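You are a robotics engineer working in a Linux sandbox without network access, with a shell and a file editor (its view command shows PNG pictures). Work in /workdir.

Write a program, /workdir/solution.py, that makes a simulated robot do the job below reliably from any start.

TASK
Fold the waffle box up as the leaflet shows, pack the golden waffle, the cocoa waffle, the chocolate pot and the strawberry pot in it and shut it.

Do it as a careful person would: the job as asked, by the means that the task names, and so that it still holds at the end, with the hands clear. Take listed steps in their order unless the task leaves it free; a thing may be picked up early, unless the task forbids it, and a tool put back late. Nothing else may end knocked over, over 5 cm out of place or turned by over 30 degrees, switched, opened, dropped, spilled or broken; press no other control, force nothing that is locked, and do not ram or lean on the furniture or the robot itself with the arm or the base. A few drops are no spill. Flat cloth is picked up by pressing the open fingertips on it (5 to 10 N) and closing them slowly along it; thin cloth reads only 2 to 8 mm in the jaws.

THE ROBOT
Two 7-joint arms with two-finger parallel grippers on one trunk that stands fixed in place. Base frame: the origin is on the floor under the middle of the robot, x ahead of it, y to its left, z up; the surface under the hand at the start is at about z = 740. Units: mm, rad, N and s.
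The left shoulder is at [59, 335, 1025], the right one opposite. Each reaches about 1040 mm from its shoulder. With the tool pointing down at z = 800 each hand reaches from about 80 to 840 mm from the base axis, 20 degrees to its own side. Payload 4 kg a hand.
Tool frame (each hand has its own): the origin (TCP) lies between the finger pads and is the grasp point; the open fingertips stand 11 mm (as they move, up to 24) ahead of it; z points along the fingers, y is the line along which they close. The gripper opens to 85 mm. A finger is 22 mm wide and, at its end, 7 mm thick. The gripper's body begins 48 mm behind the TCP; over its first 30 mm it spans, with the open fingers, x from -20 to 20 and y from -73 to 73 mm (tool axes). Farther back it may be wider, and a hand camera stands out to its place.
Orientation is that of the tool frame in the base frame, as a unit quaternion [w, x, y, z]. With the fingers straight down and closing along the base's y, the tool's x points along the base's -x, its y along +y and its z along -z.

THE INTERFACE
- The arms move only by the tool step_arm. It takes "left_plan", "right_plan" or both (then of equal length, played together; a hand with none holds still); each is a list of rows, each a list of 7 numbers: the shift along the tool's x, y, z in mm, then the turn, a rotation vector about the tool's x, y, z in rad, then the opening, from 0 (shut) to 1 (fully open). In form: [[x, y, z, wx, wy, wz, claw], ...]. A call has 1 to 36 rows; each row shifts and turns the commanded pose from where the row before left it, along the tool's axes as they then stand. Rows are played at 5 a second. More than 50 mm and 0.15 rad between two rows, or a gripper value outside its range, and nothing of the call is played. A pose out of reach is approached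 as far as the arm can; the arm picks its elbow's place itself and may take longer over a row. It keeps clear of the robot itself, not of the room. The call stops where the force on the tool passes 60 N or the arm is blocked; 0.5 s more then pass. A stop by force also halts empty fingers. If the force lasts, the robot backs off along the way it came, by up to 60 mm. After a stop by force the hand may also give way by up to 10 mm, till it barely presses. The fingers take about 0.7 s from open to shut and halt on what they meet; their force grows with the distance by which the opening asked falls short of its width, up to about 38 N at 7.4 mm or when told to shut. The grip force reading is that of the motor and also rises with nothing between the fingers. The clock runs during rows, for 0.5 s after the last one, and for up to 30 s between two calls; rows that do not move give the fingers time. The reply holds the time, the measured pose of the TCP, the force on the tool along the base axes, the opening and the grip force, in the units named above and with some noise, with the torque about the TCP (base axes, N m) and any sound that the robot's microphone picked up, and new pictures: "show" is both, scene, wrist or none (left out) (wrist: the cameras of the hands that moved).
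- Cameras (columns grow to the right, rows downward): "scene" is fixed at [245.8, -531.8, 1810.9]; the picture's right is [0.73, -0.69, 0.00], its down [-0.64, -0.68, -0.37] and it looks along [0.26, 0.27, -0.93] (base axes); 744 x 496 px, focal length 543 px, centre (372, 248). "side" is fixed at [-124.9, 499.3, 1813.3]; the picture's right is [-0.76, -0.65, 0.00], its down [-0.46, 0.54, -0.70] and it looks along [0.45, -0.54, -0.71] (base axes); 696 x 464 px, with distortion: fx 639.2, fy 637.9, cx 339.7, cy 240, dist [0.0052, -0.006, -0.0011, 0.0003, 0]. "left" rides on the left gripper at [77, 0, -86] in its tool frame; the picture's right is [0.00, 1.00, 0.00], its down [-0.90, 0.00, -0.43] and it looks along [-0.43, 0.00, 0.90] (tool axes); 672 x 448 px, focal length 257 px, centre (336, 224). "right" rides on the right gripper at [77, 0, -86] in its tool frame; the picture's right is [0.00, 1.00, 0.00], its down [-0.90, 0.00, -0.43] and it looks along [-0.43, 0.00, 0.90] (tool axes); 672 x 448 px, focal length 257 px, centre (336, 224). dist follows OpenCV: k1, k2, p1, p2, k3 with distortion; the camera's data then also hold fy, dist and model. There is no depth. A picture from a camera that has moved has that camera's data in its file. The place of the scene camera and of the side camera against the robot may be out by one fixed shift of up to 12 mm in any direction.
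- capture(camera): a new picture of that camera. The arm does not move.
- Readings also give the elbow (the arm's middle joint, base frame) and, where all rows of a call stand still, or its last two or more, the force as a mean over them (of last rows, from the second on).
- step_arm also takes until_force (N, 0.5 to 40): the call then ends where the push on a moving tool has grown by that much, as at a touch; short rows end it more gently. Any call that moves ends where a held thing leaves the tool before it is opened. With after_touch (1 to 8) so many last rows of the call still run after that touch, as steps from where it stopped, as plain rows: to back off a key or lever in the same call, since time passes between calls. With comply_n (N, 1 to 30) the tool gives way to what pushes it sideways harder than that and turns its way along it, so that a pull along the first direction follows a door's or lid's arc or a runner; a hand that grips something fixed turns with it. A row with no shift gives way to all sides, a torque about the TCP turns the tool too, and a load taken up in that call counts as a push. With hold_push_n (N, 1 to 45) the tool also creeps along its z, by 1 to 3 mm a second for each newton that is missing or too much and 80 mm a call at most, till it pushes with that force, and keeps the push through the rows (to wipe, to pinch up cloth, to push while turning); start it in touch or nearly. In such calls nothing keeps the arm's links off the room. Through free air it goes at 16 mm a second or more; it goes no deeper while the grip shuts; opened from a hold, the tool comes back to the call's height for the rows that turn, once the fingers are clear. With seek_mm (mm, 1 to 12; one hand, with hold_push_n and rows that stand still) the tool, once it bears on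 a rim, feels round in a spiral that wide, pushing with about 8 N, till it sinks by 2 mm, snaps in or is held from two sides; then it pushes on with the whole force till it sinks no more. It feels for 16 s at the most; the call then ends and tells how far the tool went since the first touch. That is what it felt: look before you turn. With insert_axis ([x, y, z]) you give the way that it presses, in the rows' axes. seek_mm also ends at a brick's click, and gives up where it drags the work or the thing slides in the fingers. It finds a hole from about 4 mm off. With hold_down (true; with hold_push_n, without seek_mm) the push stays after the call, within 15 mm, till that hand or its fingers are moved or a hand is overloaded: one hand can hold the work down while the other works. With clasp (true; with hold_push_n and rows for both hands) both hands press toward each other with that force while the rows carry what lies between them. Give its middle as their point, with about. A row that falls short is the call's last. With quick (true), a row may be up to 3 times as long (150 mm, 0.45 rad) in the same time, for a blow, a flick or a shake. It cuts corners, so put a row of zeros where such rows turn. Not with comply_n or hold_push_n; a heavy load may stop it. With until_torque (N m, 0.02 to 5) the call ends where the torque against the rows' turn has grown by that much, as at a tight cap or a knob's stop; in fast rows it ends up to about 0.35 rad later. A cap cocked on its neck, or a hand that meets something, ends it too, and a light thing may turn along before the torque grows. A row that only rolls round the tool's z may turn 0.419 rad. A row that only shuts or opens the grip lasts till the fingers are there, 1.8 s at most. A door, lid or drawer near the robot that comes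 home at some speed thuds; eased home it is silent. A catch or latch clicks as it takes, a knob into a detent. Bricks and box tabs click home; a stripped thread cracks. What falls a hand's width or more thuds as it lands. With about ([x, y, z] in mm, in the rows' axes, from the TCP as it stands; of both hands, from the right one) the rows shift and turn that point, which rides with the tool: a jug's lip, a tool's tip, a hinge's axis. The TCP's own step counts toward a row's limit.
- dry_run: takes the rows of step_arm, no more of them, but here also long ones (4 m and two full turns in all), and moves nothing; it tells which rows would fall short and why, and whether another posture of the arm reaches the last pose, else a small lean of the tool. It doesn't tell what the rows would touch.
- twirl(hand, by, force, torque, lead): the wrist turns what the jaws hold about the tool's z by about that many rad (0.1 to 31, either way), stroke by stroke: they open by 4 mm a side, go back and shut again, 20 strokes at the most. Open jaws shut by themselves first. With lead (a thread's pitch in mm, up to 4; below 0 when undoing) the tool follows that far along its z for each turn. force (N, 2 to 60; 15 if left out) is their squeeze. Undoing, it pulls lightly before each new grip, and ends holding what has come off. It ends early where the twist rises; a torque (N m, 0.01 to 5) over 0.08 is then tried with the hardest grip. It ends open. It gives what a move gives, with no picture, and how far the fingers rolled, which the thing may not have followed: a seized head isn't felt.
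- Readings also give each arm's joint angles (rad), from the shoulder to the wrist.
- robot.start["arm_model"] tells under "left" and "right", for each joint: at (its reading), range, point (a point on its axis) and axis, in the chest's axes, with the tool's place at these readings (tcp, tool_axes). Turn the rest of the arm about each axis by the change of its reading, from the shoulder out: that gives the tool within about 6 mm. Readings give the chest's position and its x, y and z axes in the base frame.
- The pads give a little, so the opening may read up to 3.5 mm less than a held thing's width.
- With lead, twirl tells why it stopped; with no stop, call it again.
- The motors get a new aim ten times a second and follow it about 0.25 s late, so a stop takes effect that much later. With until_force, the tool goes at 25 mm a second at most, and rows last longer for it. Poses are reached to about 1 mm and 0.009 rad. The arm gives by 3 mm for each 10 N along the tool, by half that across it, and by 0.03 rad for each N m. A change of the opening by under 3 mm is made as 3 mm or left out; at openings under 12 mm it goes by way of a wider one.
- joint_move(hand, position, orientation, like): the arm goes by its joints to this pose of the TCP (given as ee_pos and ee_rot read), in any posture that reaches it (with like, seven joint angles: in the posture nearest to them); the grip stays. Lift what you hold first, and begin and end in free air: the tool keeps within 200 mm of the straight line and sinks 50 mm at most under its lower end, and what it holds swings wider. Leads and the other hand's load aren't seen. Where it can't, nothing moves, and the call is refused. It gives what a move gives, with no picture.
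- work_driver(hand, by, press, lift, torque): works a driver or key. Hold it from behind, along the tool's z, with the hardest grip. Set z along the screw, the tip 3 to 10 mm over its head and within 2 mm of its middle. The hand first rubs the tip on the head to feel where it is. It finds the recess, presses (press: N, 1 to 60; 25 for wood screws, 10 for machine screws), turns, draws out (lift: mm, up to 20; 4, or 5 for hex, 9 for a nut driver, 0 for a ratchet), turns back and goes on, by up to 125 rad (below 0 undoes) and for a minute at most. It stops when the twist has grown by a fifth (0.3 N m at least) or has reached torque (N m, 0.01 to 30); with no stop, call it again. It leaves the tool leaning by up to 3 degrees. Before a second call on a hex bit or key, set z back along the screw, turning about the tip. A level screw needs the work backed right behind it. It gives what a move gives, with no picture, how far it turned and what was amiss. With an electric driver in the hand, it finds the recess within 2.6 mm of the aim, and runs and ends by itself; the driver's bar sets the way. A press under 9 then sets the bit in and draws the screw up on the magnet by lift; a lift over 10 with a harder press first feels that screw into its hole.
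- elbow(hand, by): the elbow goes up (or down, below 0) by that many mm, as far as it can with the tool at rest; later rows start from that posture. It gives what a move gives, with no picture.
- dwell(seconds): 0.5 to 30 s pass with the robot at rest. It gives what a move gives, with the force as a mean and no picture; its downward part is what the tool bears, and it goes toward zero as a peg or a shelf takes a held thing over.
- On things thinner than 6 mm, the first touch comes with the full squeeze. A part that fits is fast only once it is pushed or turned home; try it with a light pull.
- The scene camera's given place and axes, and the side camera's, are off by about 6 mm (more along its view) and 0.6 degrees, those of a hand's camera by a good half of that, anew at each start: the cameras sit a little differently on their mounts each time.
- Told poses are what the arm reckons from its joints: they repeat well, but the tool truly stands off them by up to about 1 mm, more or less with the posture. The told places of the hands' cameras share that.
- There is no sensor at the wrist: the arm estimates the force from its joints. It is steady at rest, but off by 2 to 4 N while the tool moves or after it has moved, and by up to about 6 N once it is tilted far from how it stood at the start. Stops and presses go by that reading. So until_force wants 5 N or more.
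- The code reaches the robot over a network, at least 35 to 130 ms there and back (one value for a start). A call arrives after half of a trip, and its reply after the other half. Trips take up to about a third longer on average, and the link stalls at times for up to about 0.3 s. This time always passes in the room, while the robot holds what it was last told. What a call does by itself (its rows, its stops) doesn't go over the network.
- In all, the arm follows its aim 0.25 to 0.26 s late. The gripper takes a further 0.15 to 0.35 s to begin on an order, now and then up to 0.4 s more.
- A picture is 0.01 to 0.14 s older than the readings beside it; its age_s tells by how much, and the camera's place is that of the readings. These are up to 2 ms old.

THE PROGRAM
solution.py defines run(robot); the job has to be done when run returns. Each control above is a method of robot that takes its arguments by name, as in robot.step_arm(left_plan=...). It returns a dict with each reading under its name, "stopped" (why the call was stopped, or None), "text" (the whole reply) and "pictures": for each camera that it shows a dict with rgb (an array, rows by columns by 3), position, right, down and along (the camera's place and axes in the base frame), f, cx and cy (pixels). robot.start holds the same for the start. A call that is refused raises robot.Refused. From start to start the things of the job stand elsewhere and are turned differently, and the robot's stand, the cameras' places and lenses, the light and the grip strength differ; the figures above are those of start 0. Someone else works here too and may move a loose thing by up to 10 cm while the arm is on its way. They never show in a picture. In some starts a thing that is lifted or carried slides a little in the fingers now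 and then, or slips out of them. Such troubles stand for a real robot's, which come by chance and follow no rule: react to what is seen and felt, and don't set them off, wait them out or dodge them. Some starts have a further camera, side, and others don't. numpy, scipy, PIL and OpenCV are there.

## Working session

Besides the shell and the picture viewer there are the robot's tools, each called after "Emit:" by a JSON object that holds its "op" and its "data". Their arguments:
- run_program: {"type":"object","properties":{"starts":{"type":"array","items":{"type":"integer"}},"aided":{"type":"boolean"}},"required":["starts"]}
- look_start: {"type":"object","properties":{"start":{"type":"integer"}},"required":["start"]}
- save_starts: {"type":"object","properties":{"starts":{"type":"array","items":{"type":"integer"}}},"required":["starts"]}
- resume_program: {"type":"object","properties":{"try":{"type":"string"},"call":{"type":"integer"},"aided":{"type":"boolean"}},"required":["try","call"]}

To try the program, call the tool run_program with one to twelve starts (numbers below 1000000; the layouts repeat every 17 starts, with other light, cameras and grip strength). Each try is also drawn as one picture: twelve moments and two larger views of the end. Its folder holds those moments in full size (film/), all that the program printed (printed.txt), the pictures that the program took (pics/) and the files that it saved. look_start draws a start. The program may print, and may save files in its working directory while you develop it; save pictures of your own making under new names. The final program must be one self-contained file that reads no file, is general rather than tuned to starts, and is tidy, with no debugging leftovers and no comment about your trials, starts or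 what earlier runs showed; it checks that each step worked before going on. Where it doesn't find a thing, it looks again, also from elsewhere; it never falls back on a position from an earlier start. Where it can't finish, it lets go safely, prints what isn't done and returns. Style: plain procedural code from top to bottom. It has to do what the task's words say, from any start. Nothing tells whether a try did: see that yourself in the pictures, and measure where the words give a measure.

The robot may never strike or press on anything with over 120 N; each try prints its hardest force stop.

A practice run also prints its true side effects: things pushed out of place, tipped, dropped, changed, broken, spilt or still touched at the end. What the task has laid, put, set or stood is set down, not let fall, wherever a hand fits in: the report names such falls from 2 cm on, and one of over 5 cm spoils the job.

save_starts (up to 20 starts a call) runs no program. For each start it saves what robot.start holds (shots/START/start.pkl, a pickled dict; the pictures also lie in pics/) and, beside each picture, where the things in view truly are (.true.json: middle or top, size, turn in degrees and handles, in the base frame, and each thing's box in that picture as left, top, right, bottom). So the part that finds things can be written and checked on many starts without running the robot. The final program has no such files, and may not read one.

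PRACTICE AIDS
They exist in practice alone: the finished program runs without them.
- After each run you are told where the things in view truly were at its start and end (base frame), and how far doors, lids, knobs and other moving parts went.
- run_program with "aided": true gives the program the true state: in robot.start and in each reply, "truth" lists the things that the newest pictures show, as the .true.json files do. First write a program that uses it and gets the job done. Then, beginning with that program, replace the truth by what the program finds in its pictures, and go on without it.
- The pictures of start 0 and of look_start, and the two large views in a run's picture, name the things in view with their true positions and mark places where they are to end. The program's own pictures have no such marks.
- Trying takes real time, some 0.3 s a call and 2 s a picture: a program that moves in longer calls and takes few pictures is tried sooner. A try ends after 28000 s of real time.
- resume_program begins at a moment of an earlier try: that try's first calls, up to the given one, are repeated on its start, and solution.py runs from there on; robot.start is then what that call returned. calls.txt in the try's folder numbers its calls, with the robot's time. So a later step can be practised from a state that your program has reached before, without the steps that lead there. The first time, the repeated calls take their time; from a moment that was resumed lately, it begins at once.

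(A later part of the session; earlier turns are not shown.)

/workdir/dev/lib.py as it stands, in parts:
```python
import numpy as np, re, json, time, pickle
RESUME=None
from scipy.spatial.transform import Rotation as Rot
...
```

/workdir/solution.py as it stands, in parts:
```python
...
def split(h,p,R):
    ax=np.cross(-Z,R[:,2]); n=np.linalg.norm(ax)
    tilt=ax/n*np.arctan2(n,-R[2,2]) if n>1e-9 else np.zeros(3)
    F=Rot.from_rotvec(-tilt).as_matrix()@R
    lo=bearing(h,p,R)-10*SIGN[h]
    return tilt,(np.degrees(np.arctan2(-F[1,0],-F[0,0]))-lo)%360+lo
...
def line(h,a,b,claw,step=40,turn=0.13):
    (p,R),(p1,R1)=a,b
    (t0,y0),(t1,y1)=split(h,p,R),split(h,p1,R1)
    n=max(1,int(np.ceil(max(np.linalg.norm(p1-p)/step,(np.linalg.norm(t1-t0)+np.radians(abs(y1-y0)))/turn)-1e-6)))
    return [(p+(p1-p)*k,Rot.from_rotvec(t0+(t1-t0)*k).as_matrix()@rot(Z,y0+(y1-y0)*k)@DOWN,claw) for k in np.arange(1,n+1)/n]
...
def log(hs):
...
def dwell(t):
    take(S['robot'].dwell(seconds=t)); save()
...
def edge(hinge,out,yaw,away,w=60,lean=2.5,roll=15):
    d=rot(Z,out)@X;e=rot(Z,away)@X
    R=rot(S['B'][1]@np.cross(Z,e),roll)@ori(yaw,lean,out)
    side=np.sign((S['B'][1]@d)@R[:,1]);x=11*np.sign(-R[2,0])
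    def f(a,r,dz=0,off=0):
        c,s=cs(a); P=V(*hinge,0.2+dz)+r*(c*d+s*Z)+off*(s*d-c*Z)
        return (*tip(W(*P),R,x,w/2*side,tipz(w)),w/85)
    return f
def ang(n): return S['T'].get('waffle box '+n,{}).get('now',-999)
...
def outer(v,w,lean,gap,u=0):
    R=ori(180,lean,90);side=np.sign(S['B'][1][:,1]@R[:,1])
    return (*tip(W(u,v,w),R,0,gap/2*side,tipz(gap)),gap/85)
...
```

```bash
mkdir -p /workdir/src && cd /workdir/src && cat > p1.py <<'E'
"""Fold a waffle box from its flat blank, pack two waffles and two pots in it and shut it.

Lengths are in mm and angles in degrees. The box frame has its origin on the table under the
middle of the box's floor; v points to the front wall and u to the side away from the robot.
Directions along the table are compass angles in that frame (0 is +u, 90 is +v).
A pose of a hand is (TCP position, tool axes, gap between the pads).
"""
import re

import cv2
import numpy as np
from scipy.optimize import least_squares
from scipy.spatial.transform import Rotation

HANDS = ('left', 'right')
SIDE = {'left': 1, 'right': -1}
X, Y, Z = np.eye(3)
DOWN = np.diag([-1.0, 1.0, -1.0])
TABLE = 740.0
CARD = 1.4
OPEN = 85.0
FLOOR_U, FLOOR_V = 88.4, 92.0
LID_U, LID_LENGTH, WALL = 85.3, 177.0, 54.0

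S = {}  # what the program knows: readings, aims of the hands, place and shape of the box


class Trouble(Exception):
    """A move or a step did not go as it should."""


# ---------------------------------------------------------------- geometry

def vec(*values):
    return np.array(values, float)


def cos_sin(angle):
    return np.cos(np.radians(angle)), np.sin(np.radians(angle))


def compass(angle):
    return vec(*cos_sin(angle), 0)


def turn(axis, angle):
    return Rotation.from_rotvec(axis / np.linalg.norm(axis) * np.radians(angle)).as_matrix()


def box_axes():
    return turn(Z, S['box'][2])


def to_world(points, box=None):
    x, y, yaw = S['box'] if box is None else box
    return np.asarray(points, float) @ turn(Z, yaw).T + vec(x, y, TABLE)


def to_box(points):
    return (np.asarray(points, float) - to_world((0, 0, 0))) @ box_axes()


def attitude(yaw, lean=0, toward=90):
    """Tool axes: fingers down and turned by yaw, then the wrist leans toward a compass angle."""
    return box_axes() @ turn(np.cross(Z, compass(toward)), lean) @ turn(Z, yaw) @ DOWN


def tip_depth(gap):
    """How far the fingertips stand ahead of the TCP."""
    return np.sqrt(57.5 ** 2 - (gap / 2 - 5.7) ** 2) - 32.8


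def tips_at(point, axes, gap=0.0, x=0.0, y=0.0):
    """The pose that puts the spot (x, y) of the fingers' end on a point of the box frame."""
    return to_world(point) - axes @ vec(x, y, tip_depth(gap)), axes, gap


def raised(pose, by):
    return pose[0] + by * Z, pose[1], pose[2]


def with_gap(pose, gap):
    return pose[0], pose[1], gap


def ramp(pose_of, keys, rows):
    """Poses for values that run through the keys, with so many rows from each key to the next."""
    return [pose_of(*(vec(*a) + (vec(*b) - vec(*a)) * k / n))
            for a, b, n in zip(keys, keys[1:], rows) for k in range(1, n + 1)]


# ---------------------------------------------------------------- the arms

def measured(hand):
    reply = S['reply']
    w, x, y, z = reply[hand + '_ee_rot']
    return vec(*reply[hand + '_ee_pos']), Rotation.from_quat([x, y, z, w]).as_matrix()


def jaw_width(hand):
    return S['reply'][hand + '_gripper_width']


def forward(hand, joints):
    """TCP, tool axes, and a point on and the direction of each joint's axis."""
    model = S['model'][hand]
    axes, shift, points, directions = np.eye(3), vec(*S['reply']['chest position']), [], []
    for axis, point, angle in zip(vec(*model['axis']), vec(*model['point']), joints - vec(*model['at'])):
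        points.append(axes @ point + shift)
        directions.append(axes @ axis)
        step = Rotation.from_rotvec(axis * angle).as_matrix()
        shift, axes = axes @ (point - step @ point) + shift, axes @ step
    return axes @ model['tcp'] + shift, axes @ vec(*model['tool_axes']).T, vec(*points), vec(*directions)


def shoulder_to_wrist(hand, pose):
    return pose[0] - 310 * pose[1][:, 2] - vec(59, 335 * SIDE[hand], 1025)


def tilt_and_yaw(hand, pose):
    """Split the tool's axes into a tilt and a yaw that lies in the range of the last joint."""
    axes = pose[1]
    normal = np.cross(-Z, axes[:, 2])
    size = np.linalg.norm(normal)
    tilt = normal / size * np.arctan2(size, -axes[2, 2]) if size > 1e-9 else np.zeros(3)
    level = Rotation.from_rotvec(-tilt).as_matrix() @ axes
    arm = shoulder_to_wrist(hand, pose)
    lowest = np.degrees(np.arctan2(arm[1], arm[0])) - 10 * SIDE[hand]
    return tilt, (np.degrees(np.arctan2(-level[1, 0], -level[0, 0])) - lowest) % 360 + lowest


def posture(hand, pose):
    """Joint angles for a pose, with the elbow up."""
    arm, side = shoulder_to_wrist(hand, pose), SIDE[hand]
    bearing = np.degrees(np.arctan2(arm[1], arm[0]))
    joints = np.radians([-side * bearing - 14, 35, -20, 90, 0, 60,
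                         side * (180 - tilt_and_yaw(hand, pose)[1] + bearing)])
    for _ in range(60):
        place, axes, points, directions = forward(hand, joints)
        miss = np.r_[pose[0] - place, 300 * Rotation.from_matrix(pose[1] @ axes.T).as_rotvec()]
        if np.linalg.norm(miss) < 0.5:
            break
        jacobian = np.c_[np.cross(directions, place - points), 300 * directions].T
        jacobian[:, 2] = 0
        step = jacobian.T @ np.linalg.solve(jacobian @ jacobian.T + 200 * np.eye(6), miss)
        joints = joints + step * min(1, 0.3 / np.abs(step).max())
    return joints


def pressing(hand, pose, force):
    """The aim at which the springy arm, stopped at this pose, pushes with a force (box frame)."""
    place, _, points, directions = forward(hand, posture(hand, pose))
    jacobian = np.cross(directions, place - points)
    along = pose[1][:, 2]
    give = 0.16 * np.eye(3) + 0.14 * np.outer(along, along)
    give += jacobian.T @ np.diag([1e-6] * 4 + [1.67e-6] * 3) @ jacobian
    return pose[0] + give @ box_axes() @ vec(*force), pose[1], pose[2]


def route(hand, poses, step=40):
    """One pose a row, from the hand's present aim through the given poses."""
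    rows, last = [], S['aim'][hand]
    for pose in poses:
        (tilt0, yaw0), (tilt1, yaw1) = tilt_and_yaw(hand, last), tilt_and_yaw(hand, pose)
        angle = np.linalg.norm(tilt1 - tilt0) + np.radians(abs(yaw1 - yaw0))
        count = max(1, int(np.ceil(max(np.linalg.norm(pose[0] - last[0]) / step, angle / 0.14) - 1e-6)))
        for part in np.arange(1, count + 1) / count:
            tilt = Rotation.from_rotvec(tilt0 + (tilt1 - tilt0) * part).as_matrix()
            rows.append((last[0] + (pose[0] - last[0]) * part,
                         tilt @ turn(Z, yaw0 + (yaw1 - yaw0) * part) @ DOWN, pose[2]))
        last = pose
    return rows


def take(reply):
    S['reply'] = reply
    S['clicks'] += sum(line.count('click') for line in reply['text'].split('\n') if line.startswith('heard'))
    return reply


def play(hand, rows, **options):
    """Play the rows; gives the last reply. Goes on where card merely slid out from the fingers."""
    while True:
        part, rows = rows[:36], rows[36:]
        plan, last = [], S['aim'][hand]
        for pose in part:
            twist = Rotation.from_matrix(last[1].T @ pose[1]).as_rotvec()
            plan.append([float(x) for x in (*(last[1].T @ (pose[0] - last[0])), *twist, pose[2] / OPEN)])
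            last = pose
        reply = take(S['robot'].step_arm(**{hand + '_plan': plan}, **options))
        S['aim'][hand] = last
        stopped = reply['stopped']
        if stopped:
            played = re.search(r'row (\d+)', stopped)
            row = min(int(played[1]), len(part)) - 1 if played else 0
            S['aim'][hand] = part[row]
            for each in HANDS:
                S['aim'][each] = (*measured(each), S['aim'][each][2])
            if 'left the tool' in stopped and not S['carrying']:
                rows = route(hand, part[row:] + rows)
            elif 'until_force' in options:
                return reply
            else:
                raise Trouble(stopped)
        elif 'out of reach' in reply['text']:
            S['aim'][hand] = (*measured(hand), last[2])
            raise Trouble('a pose is out of reach for the %s hand' % hand)
        if not rows:
            return reply


def move(hand, *poses, step=40, **options):
    return play(hand, route(hand, poses, step), **options)


def wait(seconds):
    take(S['robot'].dwell(seconds=seconds))


def swing_to(hand, pose):
    """Go to a pose by the joints, ending with the elbow up."""
    x, y, z, w = (float(q) for q in Rotation.from_matrix(pose[1]).as_quat())
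    take(S['robot'].joint_move(hand=hand, position=[float(p) for p in pose[0]], orientation=[w, x, y, z],
                               like=[float(q) for q in posture(hand, pose)]))
    S['aim'][hand] = (pose[0], pose[1], S['aim'][hand][2])


def travel(hand, pose, height=130):
    """Go to a pose without the fingertips passing under the given height on the way."""
    path = []
    for end in (S['aim'][hand], pose):
        short = height - (end[0][2] + tip_depth(end[2]) * end[1][2, 2] - TABLE)
        if short > 1:
            path.append(raised(end, short))
    move(hand, *path, pose)


def park(hand, height=130):
    travel(hand, tips_at((0, 270 if hand == 'left' else -330, 250), attitude(180), OPEN), height)


def hold_down(hand, u, v, lean, toward, force=34, sideways=(0, 0)):
    """Pin the card to the table with the shut fingertips."""
    axes = attitude(180, lean, toward)
    spot = tips_at((u, v, CARD + 7 * abs(axes[2, 1]) + 11 * abs(axes[2, 0])), axes)
    travel(hand, raised(spot, 20))
    move(hand, raised(spot, 4), spot)
    S['hold'] = (hand, spot, force)
    brace(*sideways)


def brace(along_u=0, along_v=0):
    """Press with the holding hand, leaning a little against the other hand's next push."""
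    hand, spot, force = S['hold']
    aim = pressing(hand, spot, (along_u, along_v, -force))
    move(hand, aim, aim, step=5)


def release():
    if S['hold']:
        hand, spot, _ = S['hold']
        S['hold'] = None
        move(hand, spot, raised(spot, 10), raised(spot, 110))

E
cat > p3.py <<'E'

# ---------------------------------------------------------------- folding

def edge_poses(hinge, out, yaw, away, gap, lean=5, roll=15):
    """Poses that put the inner face of the outer pad on an arc about a hinge.

    The panel points toward the compass angle out; the hand is rolled toward away, so that
    only a corner of the pad touches the table.
    """
    outward = compass(out)
    axes = turn(box_axes() @ np.cross(Z, compass(away)), roll) @ attitude(yaw, lean, out)
    y = np.sign(box_axes() @ outward @ axes[:, 1]) * gap / 2
    x = -11 * np.sign(axes[2, 0]) if roll else 0

    def on_arc(angle, radius, rise=0, behind=0):
        c, s = cos_sin(angle)
        point = vec(*hinge, 0.2 + rise) + radius * (c * outward + s * Z) + behind * (s * outward - c * Z)
        return tips_at(point, axes, gap, x, y)
    return on_arc


def lift_edge(hand, on_arc, length, preload=10):
    """Press the pad against the cut edge of a flat panel; gives the poses that then lift it."""
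    travel(hand, on_arc(0, length + 10, 70))
    move(hand, on_arc(0, length + 8, 15), on_arc(0, length + 6, 2), on_arc(0, length + 4, -4))
    move(hand, on_arc(0, length - preload, -4), step=2.5)
    return [on_arc(angle, length - preload) for angle in (0, 5, 12, 20, 28, 36)]


def overfold(panel, hinge, out, yaw, length, gap, top, seconds, enough):
    """Right hand: fold a flat panel well past upright and hold it there, so that its crease sets."""
    on_arc = edge_poses(hinge, out, yaw, 180 if yaw == 180 else -90, gap)
    for _ in range(4):
        lift = lift_edge('right', on_arc, length)
        move('right', *lift, *[on_arc(a, length - 11, 0, 1) for a in (*range(46, top - 6, 14), top)])
        wait(seconds)
        move('right', *[on_arc(a, length - 8) for a in range(top - 18, 84, -20)], on_arc(80, length - 6),
             on_arc(68, length + 2), on_arc(62, length + 15), on_arc(62, length + 15, 40))
        if panel_angle(panel, look_past('right', hinge)) > enough:
            return
    raise Trouble('the %s does not stay up' % panel)


def fold_sides():
    hold_down('left', 0, 50, 30, 90)
    for name, side in (('far side', 1), ('near side', -1)):
        brace(4 * side, 0)
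        overfold(name, (FLOOR_U * side, -5), 90 - 90 * side, 90, 53.1, 60, 148, 6, 65)


def fold_ear(hand, side, end):
    """Sweep an ear inward round its upright hinge, well past square, and let it spring back."""
    c, s = cos_sin(82)
    up, inward, lengthwise = vec(c * side, 0, s), vec(-s * side, 0, c), vec(0, end, 0)
    axes = attitude(180, 12, 90 * end)

    def behind_ear(angle, off=13):
        c, s = cos_sin(angle)
        point = vec(FLOOR_U * side, 90 * end, 0) + 16 * up
        return tips_at(point + 36 * (c * lengthwise + s * inward) + off * (s * lengthwise - c * inward), axes)
    travel(hand, raised(behind_ear(0, 34), 70), 90)
    move(hand, behind_ear(0, 34), *[behind_ear(angle) for angle in range(0, 151, 15)])
    wait(3)
    move(hand, behind_ear(130), behind_ear(100), behind_ear(85), raised(behind_ear(85), 70))


def fold_ears(hand, end):
    for side in (-1, 1):
        fold_ear(hand, side, end)
    names = [side + (' front ear' if end > 0 else ' back ear') for side in ('near', 'far')]
    pictures = look_past(hand, (0, 90 * end))
    for name in names:
        if panel_angle(name, pictures) < 60:
            raise Trouble('the %s does not stay in' % name)


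def slide_box(goal):
    """Right hand: take the near side wall and slide the box to a new place (x, y, yaw)."""
    start = vec(*S['box'])

    def on_wall(x, y, yaw, gap):
        axes = turn(Z, yaw + 90) @ DOWN
        return to_world((-FLOOR_U - 1.5, 0, 28), (x, y, yaw)) + tip_depth(gap) * Z, axes, gap
    travel('right', raised(on_wall(*start, 44), 60))
    move('right', on_wall(*start, 44), *ramp(on_wall, [(*start, 44), (*start, 0), (*start, 0)], [6, 2]))
    rows = int(max(np.linalg.norm(goal[:2] - start[:2]) / 10, abs(goal[2] - start[2]) / 2)) + 1
    move('right', *ramp(on_wall, [(*start, 0), (*goal, 0), (*goal, 0)], [rows, 2]))
    move('right', *[on_wall(*goal, 30)] * 4, raised(on_wall(*goal, 30), 80))
    S['box'] = goal


def bring_box(goal):
    release()
    park('left')
    if np.linalg.norm(goal[:2] - S['box'][:2]) > 12 or abs(goal[2] - S['box'][2]) > 5:
        slide_box(goal)
    locate_box()


def fold_back_ears():
    fold_ears('right', -1)


def fold_front_ears():
    """Square the box up where both hands reach it and its front is clear of the tray; ears in."""
    x, lid_x = S['box'][0], to_world((0, -255, 0))[0]
    bring_box(vec(np.clip(430, min(x, lid_x), max(x, lid_x)), min(S['tray edge'] - 240, -130), 0))
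    hold_down('right', 0, -65, 28, -90)
    fold_ears('left', 1)


def crease_inner_wall():
    lifting, rolling = edge_poses((0, 151), 90, 180, 180, 50), edge_poses((0, 148), 90, 180, 180, 50)
    for _ in range(4):
        move('left', *lift_edge('left', lifting, 52, 9), lifting(46, 41, 0, 1), lifting(60, 41, 0, 1),
             *[rolling(a, 43, 2, 1) for a in (75, 90, 105, 120)],
             *[rolling(a, 41, 4, 1) for a in (135, 150, 165, 176)])
        wait(5)
        move('left', rolling(150, 42, 4), rolling(120, 44, 3), rolling(90, 46, 3), rolling(70, 52),
             rolling(60, 62), rolling(60, 62, 30))
        if panel_angle('inner wall', look_past('left', (0, 151))) > 60:
            return
    raise Trouble('the inner wall does not stay up')


def outside_front(v, z, lean, gap):
    """Left hand astride the front wall; (v, z) is the inner edge of the outer fingertip."""
    axes = attitude(180, lean, 90)
    return tips_at((0, v, z), axes, gap, 0, np.sign(box_axes()[:, 1] @ axes[:, 1]) * gap / 2)


def over_front(u, z, tilt, gap):
    """Left hand astride the front wall and tilted along it, so that its knuckles press on top."""
    return tips_at((u, 90, z), attitude(180, tilt, 180), gap, -11)


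def fold_front():
    """Raise the front wall, roll the inner wall over the ears and press till its tabs click."""
    brace(0, 4)
    crease_inner_wall()
    on_arc, length = edge_poses((0, FLOOR_V), 90, 180, 180, OPEN, 8, 0), 59.7
    travel('left', on_arc(0, length + 16, 75))
    move('left', on_arc(0, length + 14, 15), on_arc(0, length + 8, 2), on_arc(0, length + 4, -2))
    move('left', on_arc(0, length - 6, -2), step=2.5)
    move('left', *[on_arc(a, length - 6) for a in (0, 6, 13, 20, 28, 36)])
    move('left', on_arc(46, length - 9, 0, 1), on_arc(60, length - 12, 0, 1))
    move('left', outside_front(112, 36, 25, OPEN), outside_front(100, 38, 36, OPEN), outside_front(93, 38, 36, OPEN))
    move('left', *ramp(outside_front, [(93, 38, 36, OPEN), (93, 38, 36, 40)], [10]))
    move('left', *ramp(outside_front, [(93, 38, 36, 40), (93, 38, 24, 34), (93, 37, 12, 28), (93, 35, 0, 23),
                                       (93, 30, 0, 16), (93, 26, 0, 10), (93, 24, 0, 0), (93, 24, 0, 0)], [4] * 7))
    if jaw_width('left') < 2.5:
        raise Trouble('the front wall is not between the fingers')
    S['clicks'] = 0
    move('left', *[over_front(-11, 28, 0, 9)] * 6)
    move('left', *ramp(over_front, [(-11, 28, 0, 9), (30, 16, 42, 9)], [10]))
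    for _ in range(3):
        move('left', *ramp(over_front, [(30, 16, 42, 9), (30, -14, 42, 9), (30, -14, 42, 9)], [12, 2]))
        move('left', *[over_front(30, -14, 42, 0)] * 5, *[over_front(30, -18, 42, 0)] * 4)
        move('left', *[over_front(30, -14, 42, 14)] * 6)
        move('left', *[over_front(30, 10, 42, 14)] * 3)
        if S['clicks'] >= 2:
            break
    move('left', *[over_front(30, 20, 42, 40)] * 4, over_front(0, 80, 42, 40))
    if S['clicks'] < 2:
        raise Trouble('the tabs of the inner wall did not click home')
    S['shape'].update({'front wall': 90, 'wall top': 88, 'inner wall': 92, 'far side': 89, 'near side': 89,
                       'far front ear': 90, 'near front ear': 90})


def crease_lid():
    """Bring the box nearer to the tray, and crease flap and wings while the table backs the lid."""
    x, y, _ = S['box']
    bring_box(vec(x, max(y, min(S['tray edge'] - 150, -130)), 0))
    park('right')
    hold_down('left', 0, -200, 38, 100, sideways=(0, -4))
    overfold('flap', (0, -323), -90, 180, 46, 40, 135, 3, 55)
    for name, side in (('far wing', 1), ('near wing', -1)):
        brace(4 * side, 0)
        overfold(name, (LID_U * side, -255), 90 - 90 * side, 90, 45.7, 50, 160, 6, 85)


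def on_flap(wall, lid, lean, gap, rise=0, pull=0):
    """Right hand on the flap, with the back wall and the lid at these angles."""
    (wall_c, wall_s), (lid_c, lid_s) = cos_sin(wall), cos_sin(wall + lid)
    hinge = (0, -FLOOR_V - (WALL + pull) * wall_c - LID_LENGTH * lid_c, 0.7 + (WALL + pull) * wall_s + LID_LENGTH * lid_s)
    axes = attitude(180, lean, 90)
    return tips_at(vec(*hinge) - (12 + rise) * (axes[:, 2] @ box_axes()), axes, gap)


def raise_lid():
    """Take the lid by its flap, and break the creases of the lid and of the back wall."""
    park('right')
    release()
    hold_down('left', 0, 18, 18, 90, 24)
    travel('right', on_flap(0, 0, 0, 56, 90))
    move('right', on_flap(0, 0, 0, 56, 30), on_flap(0, 0, 0, 56),
         *ramp(on_flap, [(0, 0, 0, 56), (0, 0, 0, 0), (0, 0, 0, 0)], [5, 3]))
    move('right', *ramp(on_flap, [(0, 0, 0, 0), (3, 30, 10, 0), (8, 60, 22, 0), (10, 75, 28, 0)], [4, 4, 3]))
    wait(1)
    move('right', *ramp(on_flap, [(10, 75, 28, 0, 0, 0), (30, 55, 30, 0, 0, 1), (55, 30, 30, 0, 0, 2),
                                  (80, 8, 30, 0, 0, 2)], [3, 3, 3]))
    wait(4)
    move('right', *ramp(on_flap, [(80, 8, 30, 0), (55, 22, 26, 0), (30, 32, 22, 0)], [3, 3]))
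    move('right', *ramp(on_flap, [(30, 32, 22, 0, 0), (30, 32, 22, 40, 0), (30, 32, 22, 40, 60)], [4, 3]))
    S['shape'].update({'back wall': 28, 'lid': 30, 'flap': 56})
    release()
    park('right', 270)


# ---------------------------------------------------------------- packing

def pack_thing(name):
    u, v = PLACES[name]
    thing = find_food(name)
    width, waffle = FOOD[name]['width'], 'waffle' in name
    grip, height = width - (4.5 if waffle else 4), 8 if waffle else 10

    def over(hand):
        yaw = thing['yaw'] if waffle else 180 - 45 * SIDE[hand]
        return vec(*thing['place'][:2], thing['foot'] + height + tip_depth(grip)), turn(Z, yaw) @ DOWN, width + 14
    place = tips_at((u, v, CARD + height), attitude(180), grip)
    stretch = {hand: max(np.linalg.norm(shoulder_to_wrist(hand, pose)) for pose in (over(hand), raised(place, 90)))
               for hand in HANDS}
    hand = 'left' if stretch['left'] < max(700, stretch['right']) else 'right'
    pick = over(hand)
    if hand == 'right':
        park('left')
        travel(hand, tips_at((0, 40, 270), attitude(180), OPEN), 270)
    travel(hand, raised(pick, 110))
    look(hand)
    move(hand, raised(pick, 25), pick)
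    pick = with_gap(pick, grip)
    move(hand, *[pick] * 4)
    S['carrying'] = True
    move(hand, raised(pick, 20), raised(pick, 75), tips_at((u, max(v, 20), 85), attitude(180), grip),
         raised(place, 70), raised(place, 15))
    move(hand, place, step=5)
    S['carrying'] = False
    place = with_gap(place, width + 4)
    move(hand, *[place] * 3, raised(place, 30), raised(place, 70), tips_at((0, 30, 170), attitude(180), width + 4))
    move(hand, with_gap(S['aim'][hand], OPEN))
    look(hand)
    if hand == 'right':
        park(hand, 270)


def pack():
    travel('left', tips_at((0, 60, 230), attitude(180), OPEN))
    fit_box([look('left')])
    for name in PLACES:
        pack_thing(name)


# ---------------------------------------------------------------- shutting

def before_box(v, z, lean):
    """Left hand shut, flat side to the box's front; (v, z) is the fingertips' leading edge."""
    return tips_at((0, v, z), attitude(270, lean, 90), 0, -11)


def behind_box(v, z, lean):
    """Right hand shut, flat side to the box's back; (v, z) is the fingertips' leading edge."""
    return tips_at((0, v, z), attitude(90, lean, -90), 0, -11)


def on_lid(angle, along):
    c, s = cos_sin(angle)
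    return behind_box(-FLOOR_V + along * s - 0.7 * c, WALL + 0.2 + along * c + 0.7 * s, 0)


def shut():
    """Push the back wall upright against the left hand, roll over onto the lid and tuck the flap in."""
    travel('left', before_box(130, 60, 35))
    move('left', before_box(115, 30, 35), before_box(95, 15, 35))
    move('right', behind_box(-290, 240, 10), behind_box(-290, 110, 15), behind_box(-240, 38, 15))
    move('right', *[behind_box(*key) for key in
                    ((-150, 36, 15), (-125, 40, 12), (-108, 44, 10), (-98, 45, 8), (-92, 45, 6))], step=8)
    move('right', behind_box(-92, 52, 4), behind_box(-89, 59, 2), behind_box(-80, 68, 0), step=4)
    move('right', on_lid(55, 22), on_lid(60, 25), on_lid(64, 45), on_lid(68, 70), step=6)
    move('left', before_box(150, 25, 35), before_box(150, 60, 4), before_box(135, 60, 4))
    move('left', before_box(85, 60, 4), step=4)
    move('right', on_lid(72, 70), on_lid(76, 70), on_lid(80, 70), step=2)
    move('left', before_box(100, 64, 4), before_box(130, 100, 10), step=8)
    move('right', on_lid(84, 90), on_lid(88, 120), on_lid(92, 150), step=8)
    wait(8)
    move('right', behind_box(58, 75, 0), step=5)
    S['shape'].update({'back wall': 90, 'lid': 92, 'flap': 88})
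    park('left')
    travel('right', tips_at((0, -60, 230), attitude(180), OPEN))
    look('right')


# ---------------------------------------------------------------- the job

STEPS = (('finding the blank', find_blank),
         ('folding the sides up', fold_sides),
         ('folding the back ears in', fold_back_ears),
         ('folding the front ears in', fold_front_ears),
         ('folding the front wall', fold_front),
         ('creasing the flap and the wings', crease_lid),
         ('raising the back wall and the lid', raise_lid),
         ('packing the waffles and pots', pack),
         ('shutting the lid', shut))


def begin(robot):
    S.clear()
    S.update(robot=robot, reply=robot.start, model=robot.start['arm_model'], hold=None, carrying=False,
             clicks=0, shape={})
    S['aim'] = {hand: (*measured(hand), OPEN) for hand in HANDS}


def run(robot):
    begin(robot)
    for number, (_, step) in enumerate(STEPS):
        try:
            step()
        except (Trouble, robot.Refused) as trouble:
            print('Stopped: %s. Not done: %s.' % (trouble, ', '.join(name for name, _ in STEPS[number:])))
            return
E
cat > p2t.py <<'E'

# ---- truth stand-ins
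FOOD={'golden waffle':{'width':53},'cocoa waffle':{'width':55},'chocolate pot':{'width':48},'strawberry pot':{'width':48}}
PLACES={'golden waffle':(-26.5,-34),'cocoa waffle':(-26.5,30),'chocolate pot':(49.5,-34),'strawberry pot':(49.5,30)}
def look(hand):
    r=S['robot'].capture(camera=hand)
    return dict(r['pictures'][hand],hand=hand,tool=measured(hand),gap=jaw_width(hand),truth=r.get('truth'))
def look_from(hand,u,v,z,yaw=180):
    pose=tips_at((u,v,z),attitude(yaw),OPEN);travel(hand,pose,min(z,130));move(hand,pose);return look(hand)
def look_past(hand,spot):
    v=spot[1]
    if hand=='right': v=min(v,-90) if v>-150 else -320
    else: v=max(v,130)
    return [look_from(hand,spot[0]*0.3-10,v,200,180 if spot[0]==0 else 120)]
def fit_box(pictures):
    b=true_box(sum([p['truth'] for p in pictures],[]))
    if b is not None: S['box']=b+D['err']
def locate_box():
    fit_box([look_from('right',-10,-80,230)])
def panel_angle(name,pictures):
    a=D['T']['waffle box '+TRUE[name]]['now'];S['shape'][name]=a;return a
def find_blank():
    for hand,y in (('left',260),('right',-220)):
        swing_to(hand,(vec(430,y,1040),turn(Z,180)@DOWN,OPEN))
    P=[look('left'),look('right')];fit_box(P)
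    for u,v,z,yaw in ((-10,-120,250,180),(-20,-40,230,135),(-20,-200,230,225)):
        P.append(look_from('right',u,v,z,yaw))
    park('right')
    P.append(look_from('left',-10,150,230));P.append(look_from('left',-20,100,200,130))
    fit_box(P)
    t=D['T']['order tray'];c=np.array([(a*100,b*135,0) for a in (-1,1) for b in (-1,1)])@turn(Z,t['yaw']).T+t['centre']
    S['tray edge']=c[:,1].min();S['tray']=t['centre']
def find_food(name):
    pose=(vec(S['tray'][0]-20,S['tray'][1],TABLE+230),turn(Z,180)@DOWN,OPEN);travel('left',pose);move('left',pose);look('left')
    t=D['T'][name];return dict(place=vec(*t['centre']),foot=t['foot_top_z'][0],yaw=(t['yaw']+180)%180)
E
cat > dbg.py <<'E'

# ======== development overlay
import pickle,base64,traceback,time
RESUME=None
D={'T':{},'n':0,'err':vec(0,0,0),'v':1,'step':''}
TRUE={'far side':'left side','near side':'right side','far back ear':'left back ear','near back ear':'right back ear','far front ear':'left front ear','near front ear':'right front ear','front wall':'front wall','wall top':'wall top','inner wall':'inner wall','back wall':'back wall','lid':'lid','flap':'lid flap','far wing':'left lid wing','near wing':'right lid wing'}
_print=print
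def print(*a):
    with open('log.txt','a') as f: f.write(' '.join(str(x) for x in a)+'\n')
    if str(a[0]).startswith(('Stopped','Not done')): _print(*a)
def f1(v,n=1): return ','.join(f'{x:.{n}f}' for x in v)
PIV={'waffle box back wall':(0,-92),'waffle box front wall':(0,92),'waffle box left side':(88.4,0),'waffle box right side':(-88.4,0)}
def true_box(things):
    T={t['name']:t for t in things or []}
    if 'waffle box' not in T: return None
    A=[(0,0)];B=[T['waffle box']['centre'][:2]]
    for k,v in PIV.items():
        if k in T: A.append(v);B.append(T[k]['pivot'][:2])
    A=np.array(A,float);B=np.array(B,float);a0,b0=A.mean(0),B.mean(0);A=A-a0;B=B-b0
    an=np.degrees(np.arctan2((A[:,0]*B[:,1]-A[:,1]*B[:,0]).sum(),(A*B).sum())) if len(A)>2 else (T['waffle box']['yaw']+360)%360-180
    return vec(*(b0-(turn(Z,an)@vec(*a0,0))[:2]),an)
class Spy:
    def __init__(s,r): s.r=r;s.start=r.start;s.Refused=r.Refused;s.ang={}
    def __getattr__(s,k):
        def f(**a):
            r=getattr(s.r,k)(**a);D['n']+=1
            for t in r.get('truth') or []: D['T'][t['name']]=t
            o=f"#{D['n']} {k[:4]}"
            hs=[h for h in HANDS if h+'_plan' in a or a.get('hand')==h]
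            for h in hs:
                p=vec(*r[h+'_ee_pos']);F=vec(*r[h+'_wrist_force'])
                if 'box' in S: p=to_box(p);F=F@box_axes()
                o+=f" {h[0].upper()} {f1(p,0)} F={f1(F,0)} w={r[h+'_gripper_width']}/{r[h+'_gripper_force']} q={f1(np.degrees(r[h+'_joint angles']),0)} ey={r[h+'_elbow'][1]:.0f}"
            for n in TRUE:
                t=D['T'].get('waffle box '+TRUE[n])
                if t and abs(t['now']-s.ang.get(n,0))>=1.5: s.ang[n]=t['now'];o+=f" {''.join(w[0] for w in n.split()) if n not in ('far wing','flap','lid') else n[:4].strip()+n[4:5]}={t['now']:.0f}"
            if k=='capture':
                b=true_box(r.get('truth'));o+=' '+a['camera']
                if b is not None and 'box' in S: o+=f" box {f1(b)} miss {f1(S['box']-b)}"
                h=a['camera']
                if h in HANDS:
                    with open('looks.pkl','ab') as fl: pickle.dump(dict(n=D['n'],step=D['step'],hand=h,pic=r['pictures'][h],tool=measured(h),gap=jaw_width(h),truth=r.get('truth'),true=b,box=S.get('box'),shape=dict(S['shape']),T=dict(D['T']),aims=dict(S['aim']),mount=S.get('mount')),fl)
            if r.get('stopped'): o+=' STOP '+r['stopped'][:110]
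            ex=[l[:160] for l in r['text'].split('\n') if k!='capture' and not l.startswith(('time:','left_','right_','chest','stopped in','left joints allow','right joints allow','stops so far'))]
            print(o,*ex)
            return r
        return f
def checkpoint(tag):
    print('==',tag,'call',D['n'],'t',S['reply']['time'])
    with open('state.pkl','ab') as f: pickle.dump(dict(tag=tag,S={k:v for k,v in S.items() if k not in ('robot','reply')},D=D),f)
_begin=begin
def _wrap(i,name,fn):
    def g():
        if i<D.get('from',0) or i>D.get('to',99): return
        D['step']=name;D['i']=i;checkpoint(i)
        globals()[fn.__name__]()
    return g
STEPS=tuple((n,_wrap(i,n,f)) for i,(n,f) in enumerate(STEPS))
def begin(robot):
    _begin(robot);S['robot']=Spy(robot) if 'model' in S else None
    if RESUME:
        st=pickle.loads(base64.b64decode(RESUME));S.update(st['S']);D.update(st['D']);D['from']=st['tag']
    D.update(OPT)
if True:
    _b=_begin
    def _begin(robot):
        if RESUME: robot.start.setdefault('arm_model',None)
        _b(robot)
_run=run
def run(robot):
    t=time.time()
    try: _run(robot)
    except Exception: print('CRASH',traceback.format_exc());_print('CRASH')
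    print('== end call',D['n'],'t',S['reply']['time'],'real',round(time.time()-t))
OPT={}
E
cat > /workdir/b <<'E'
#!/usr/bin/env python3
"""./b [t|v|f] [-r TRY STEP] [-o 'dict'] [-x extra.py]"""
import sys,pickle,base64,glob,os,py_compile
os.chdir('/workdir');a=sys.argv[1:]
fs={'t':['p1','p2t','p3','dbg'],'v':['p1','p2','p3','dbg'],'f':['p1','p2','p3']}[a[0]]
s=''.join(open(f'src/{f}.py').read() for f in fs)
if '-x' in a: s+=open(a[a.index('-x')+1]).read()
if '-o' in a: s+='\nOPT='+a[a.index('-o')+1]+'\n'
if '-r' in a:
    i=a.index('-r');d=glob.glob(f'runs/{a[i+1]}*')[0];f=open(d+'/state.pkl','rb')
    while True:
        st=pickle.load(f)
        if str(st['tag'])==a[i+2]: break
    print(d,'resume at call',st['D']['n'])
    s=s.replace('RESUME=None','RESUME='+repr(base64.b64encode(pickle.dumps(st)).decode()))
open('solution.py','w').write(s);py_compile.compile('solution.py',doraise=True)
E
chmod +x /workdir/b; cd /workdir; ./b t
python3 -c "
import solution"
```

```text
(no output)
```

Emit:
{"op": "run_program", "data": {"starts": [8], "aided": true}}

```text
start 8: the program ran to its end; ended at 456 s after 225 calls; force stops 0; side effects: none; picture: runs/056_start8/film.png
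truly, at the start (base frame, mm): waffle box middle [544.0, -212.0, 741.0], turned 164.0 degrees; golden waffle middle [627.0, 180.0, 754.0], turned -77.0 degrees; waffle box inside top [543.0, -213.0, 742.0], turned 164.0 degrees; cocoa waffle middle [540.0, 168.0, 754.0], turned -86.0 degrees; chocolate pot middle [450.0, 198.0, 755.0], turned -82.0 degrees; strawberry pot middle [461.0, 115.0, 755.0], turned -82.0 degrees; order tray middle [543.0, 168.0, 746.0], turned -82.0 degrees; waffle box right side middle [432.0, -180.0, 741.0], turned to -0.0 degrees (shut 90.0, open 0.0); waffle box back wall middle [511.0, -326.0, 741.0], turned to -0.0 degrees (shut 90.0, open 0.0); waffle box right back ear middle [401.0, -295.0, 741.0], turned to 0.0 degrees (shut 90.0, open 0.0); waffle box front wall middle [576.0, -97.0, 741.0], turned to -0.0 degrees (shut 90.0, open 0.0); waffle box right front ear middle [465.0, -66.0, 741.0], turned to -0.0 degrees (shut 90.0, open 0.0); waffle box left side middle [655.0, -243.0, 741.0], turned to -0.0 degrees (shut 90.0, open 0.0); waffle box wall top middle [584.0, -69.0, 741.0], turned to -0.0 degrees (shut 90.0, open 0.0); waffle box left back ear middle [623.0, -357.0, 741.0], turned to 0.0 degrees (shut 90.0, open 0.0); waffle box inner wall middle [592.0, -41.0, 741.0], turned to -0.0 degrees (shut 90.0, open 0.0)
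truly, at the end (base frame, mm): waffle box middle [471.0, -125.0, 741.0], turned 180.0 degrees; golden waffle middle [444.0, -165.0, 752.0], turned -1.0 degrees; waffle box inside top [471.0, -126.0, 742.0], turned 180.0 degrees; cocoa waffle middle [444.0, -96.0, 752.0], turned -1.0 degrees; chocolate pot middle [519.0, -163.0, 753.0], turned -37.0 degrees; strawberry pot middle [520.0, -97.0, 753.0], turned -38.0 degrees; waffle box lid middle [471.0, -129.0, 792.0], turned to 92.0 degrees (shut 90.0, open 0.0); waffle box back wall middle [470.0, -217.0, 768.0], turned to 90.0 degrees (shut 90.0, open 0.0); waffle box left back ear middle [530.0, -216.0, 768.0], turned to 89.6 degrees (shut 90.0, open 0.0); waffle box right back ear middle [410.0, -215.0, 768.0], turned to 89.6 degrees (shut 90.0, open 0.0); waffle box left lid wing middle [556.0, -126.0, 770.0], turned to 90.5 degrees (shut 90.0, open 0.0); waffle box right lid wing middle [386.0, -125.0, 770.0], turned to 91.3 degrees (shut 90.0, open 0.0); waffle box left side middle [560.0, -126.0, 768.0], turned to 89.4 degrees (shut 90.0, open 0.0); waffle box right side middle [382.0, -125.0, 768.0], turned to 89.4 degrees (shut 90.0, open 0.0); waffle box wall top middle [471.0, -35.0, 795.0], turned to 85.7 degrees (shut 90.0, open 0.0); waffle box inner wall middle [471.0, -38.0, 769.0], turned to 93.5 degrees (shut 90.0, open 0.0)
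truly, parts that move: waffle box right side turns from 90 (shut) to 0 (open) degrees: -0 at the start, -0 to 144.6 on the way, 89.4 at the end; waffle box back wall turns from 90 (shut) to 0 (open) degrees: -0 at the start, -0.2 to 90.4 on the way, 90 at the end; waffle box right back ear turns from 90 (shut) to 0 (open) degrees: 0 at the start, -13.9 to 147.4 on the way, 89.6 at the end; waffle box front wall turns from 90 (shut) to 0 (open) degrees: -0 at the start, -0 to 90.5 on the way, 89.5 at the end; waffle box right front ear turns from 90 (shut) to 0 (open) degrees: -0 at the start, -13.9 to 150.7 on the way, 89.6 at the end; waffle box left side turns from 90 (shut) to 0 (open) degrees: -0 at the start, -0 to 141.6 on the way, 89.4 at the end; waffle box wall top turns from 90 (shut) to 0 (open) degrees: -0 at the start, -0 to 88 on the way, 85.7 at the end; waffle box left back ear turns from 90 (shut) to 0 (open) degrees: 0 at the start, -7.9 to 147.6 on the way, 89.6 at the end
```

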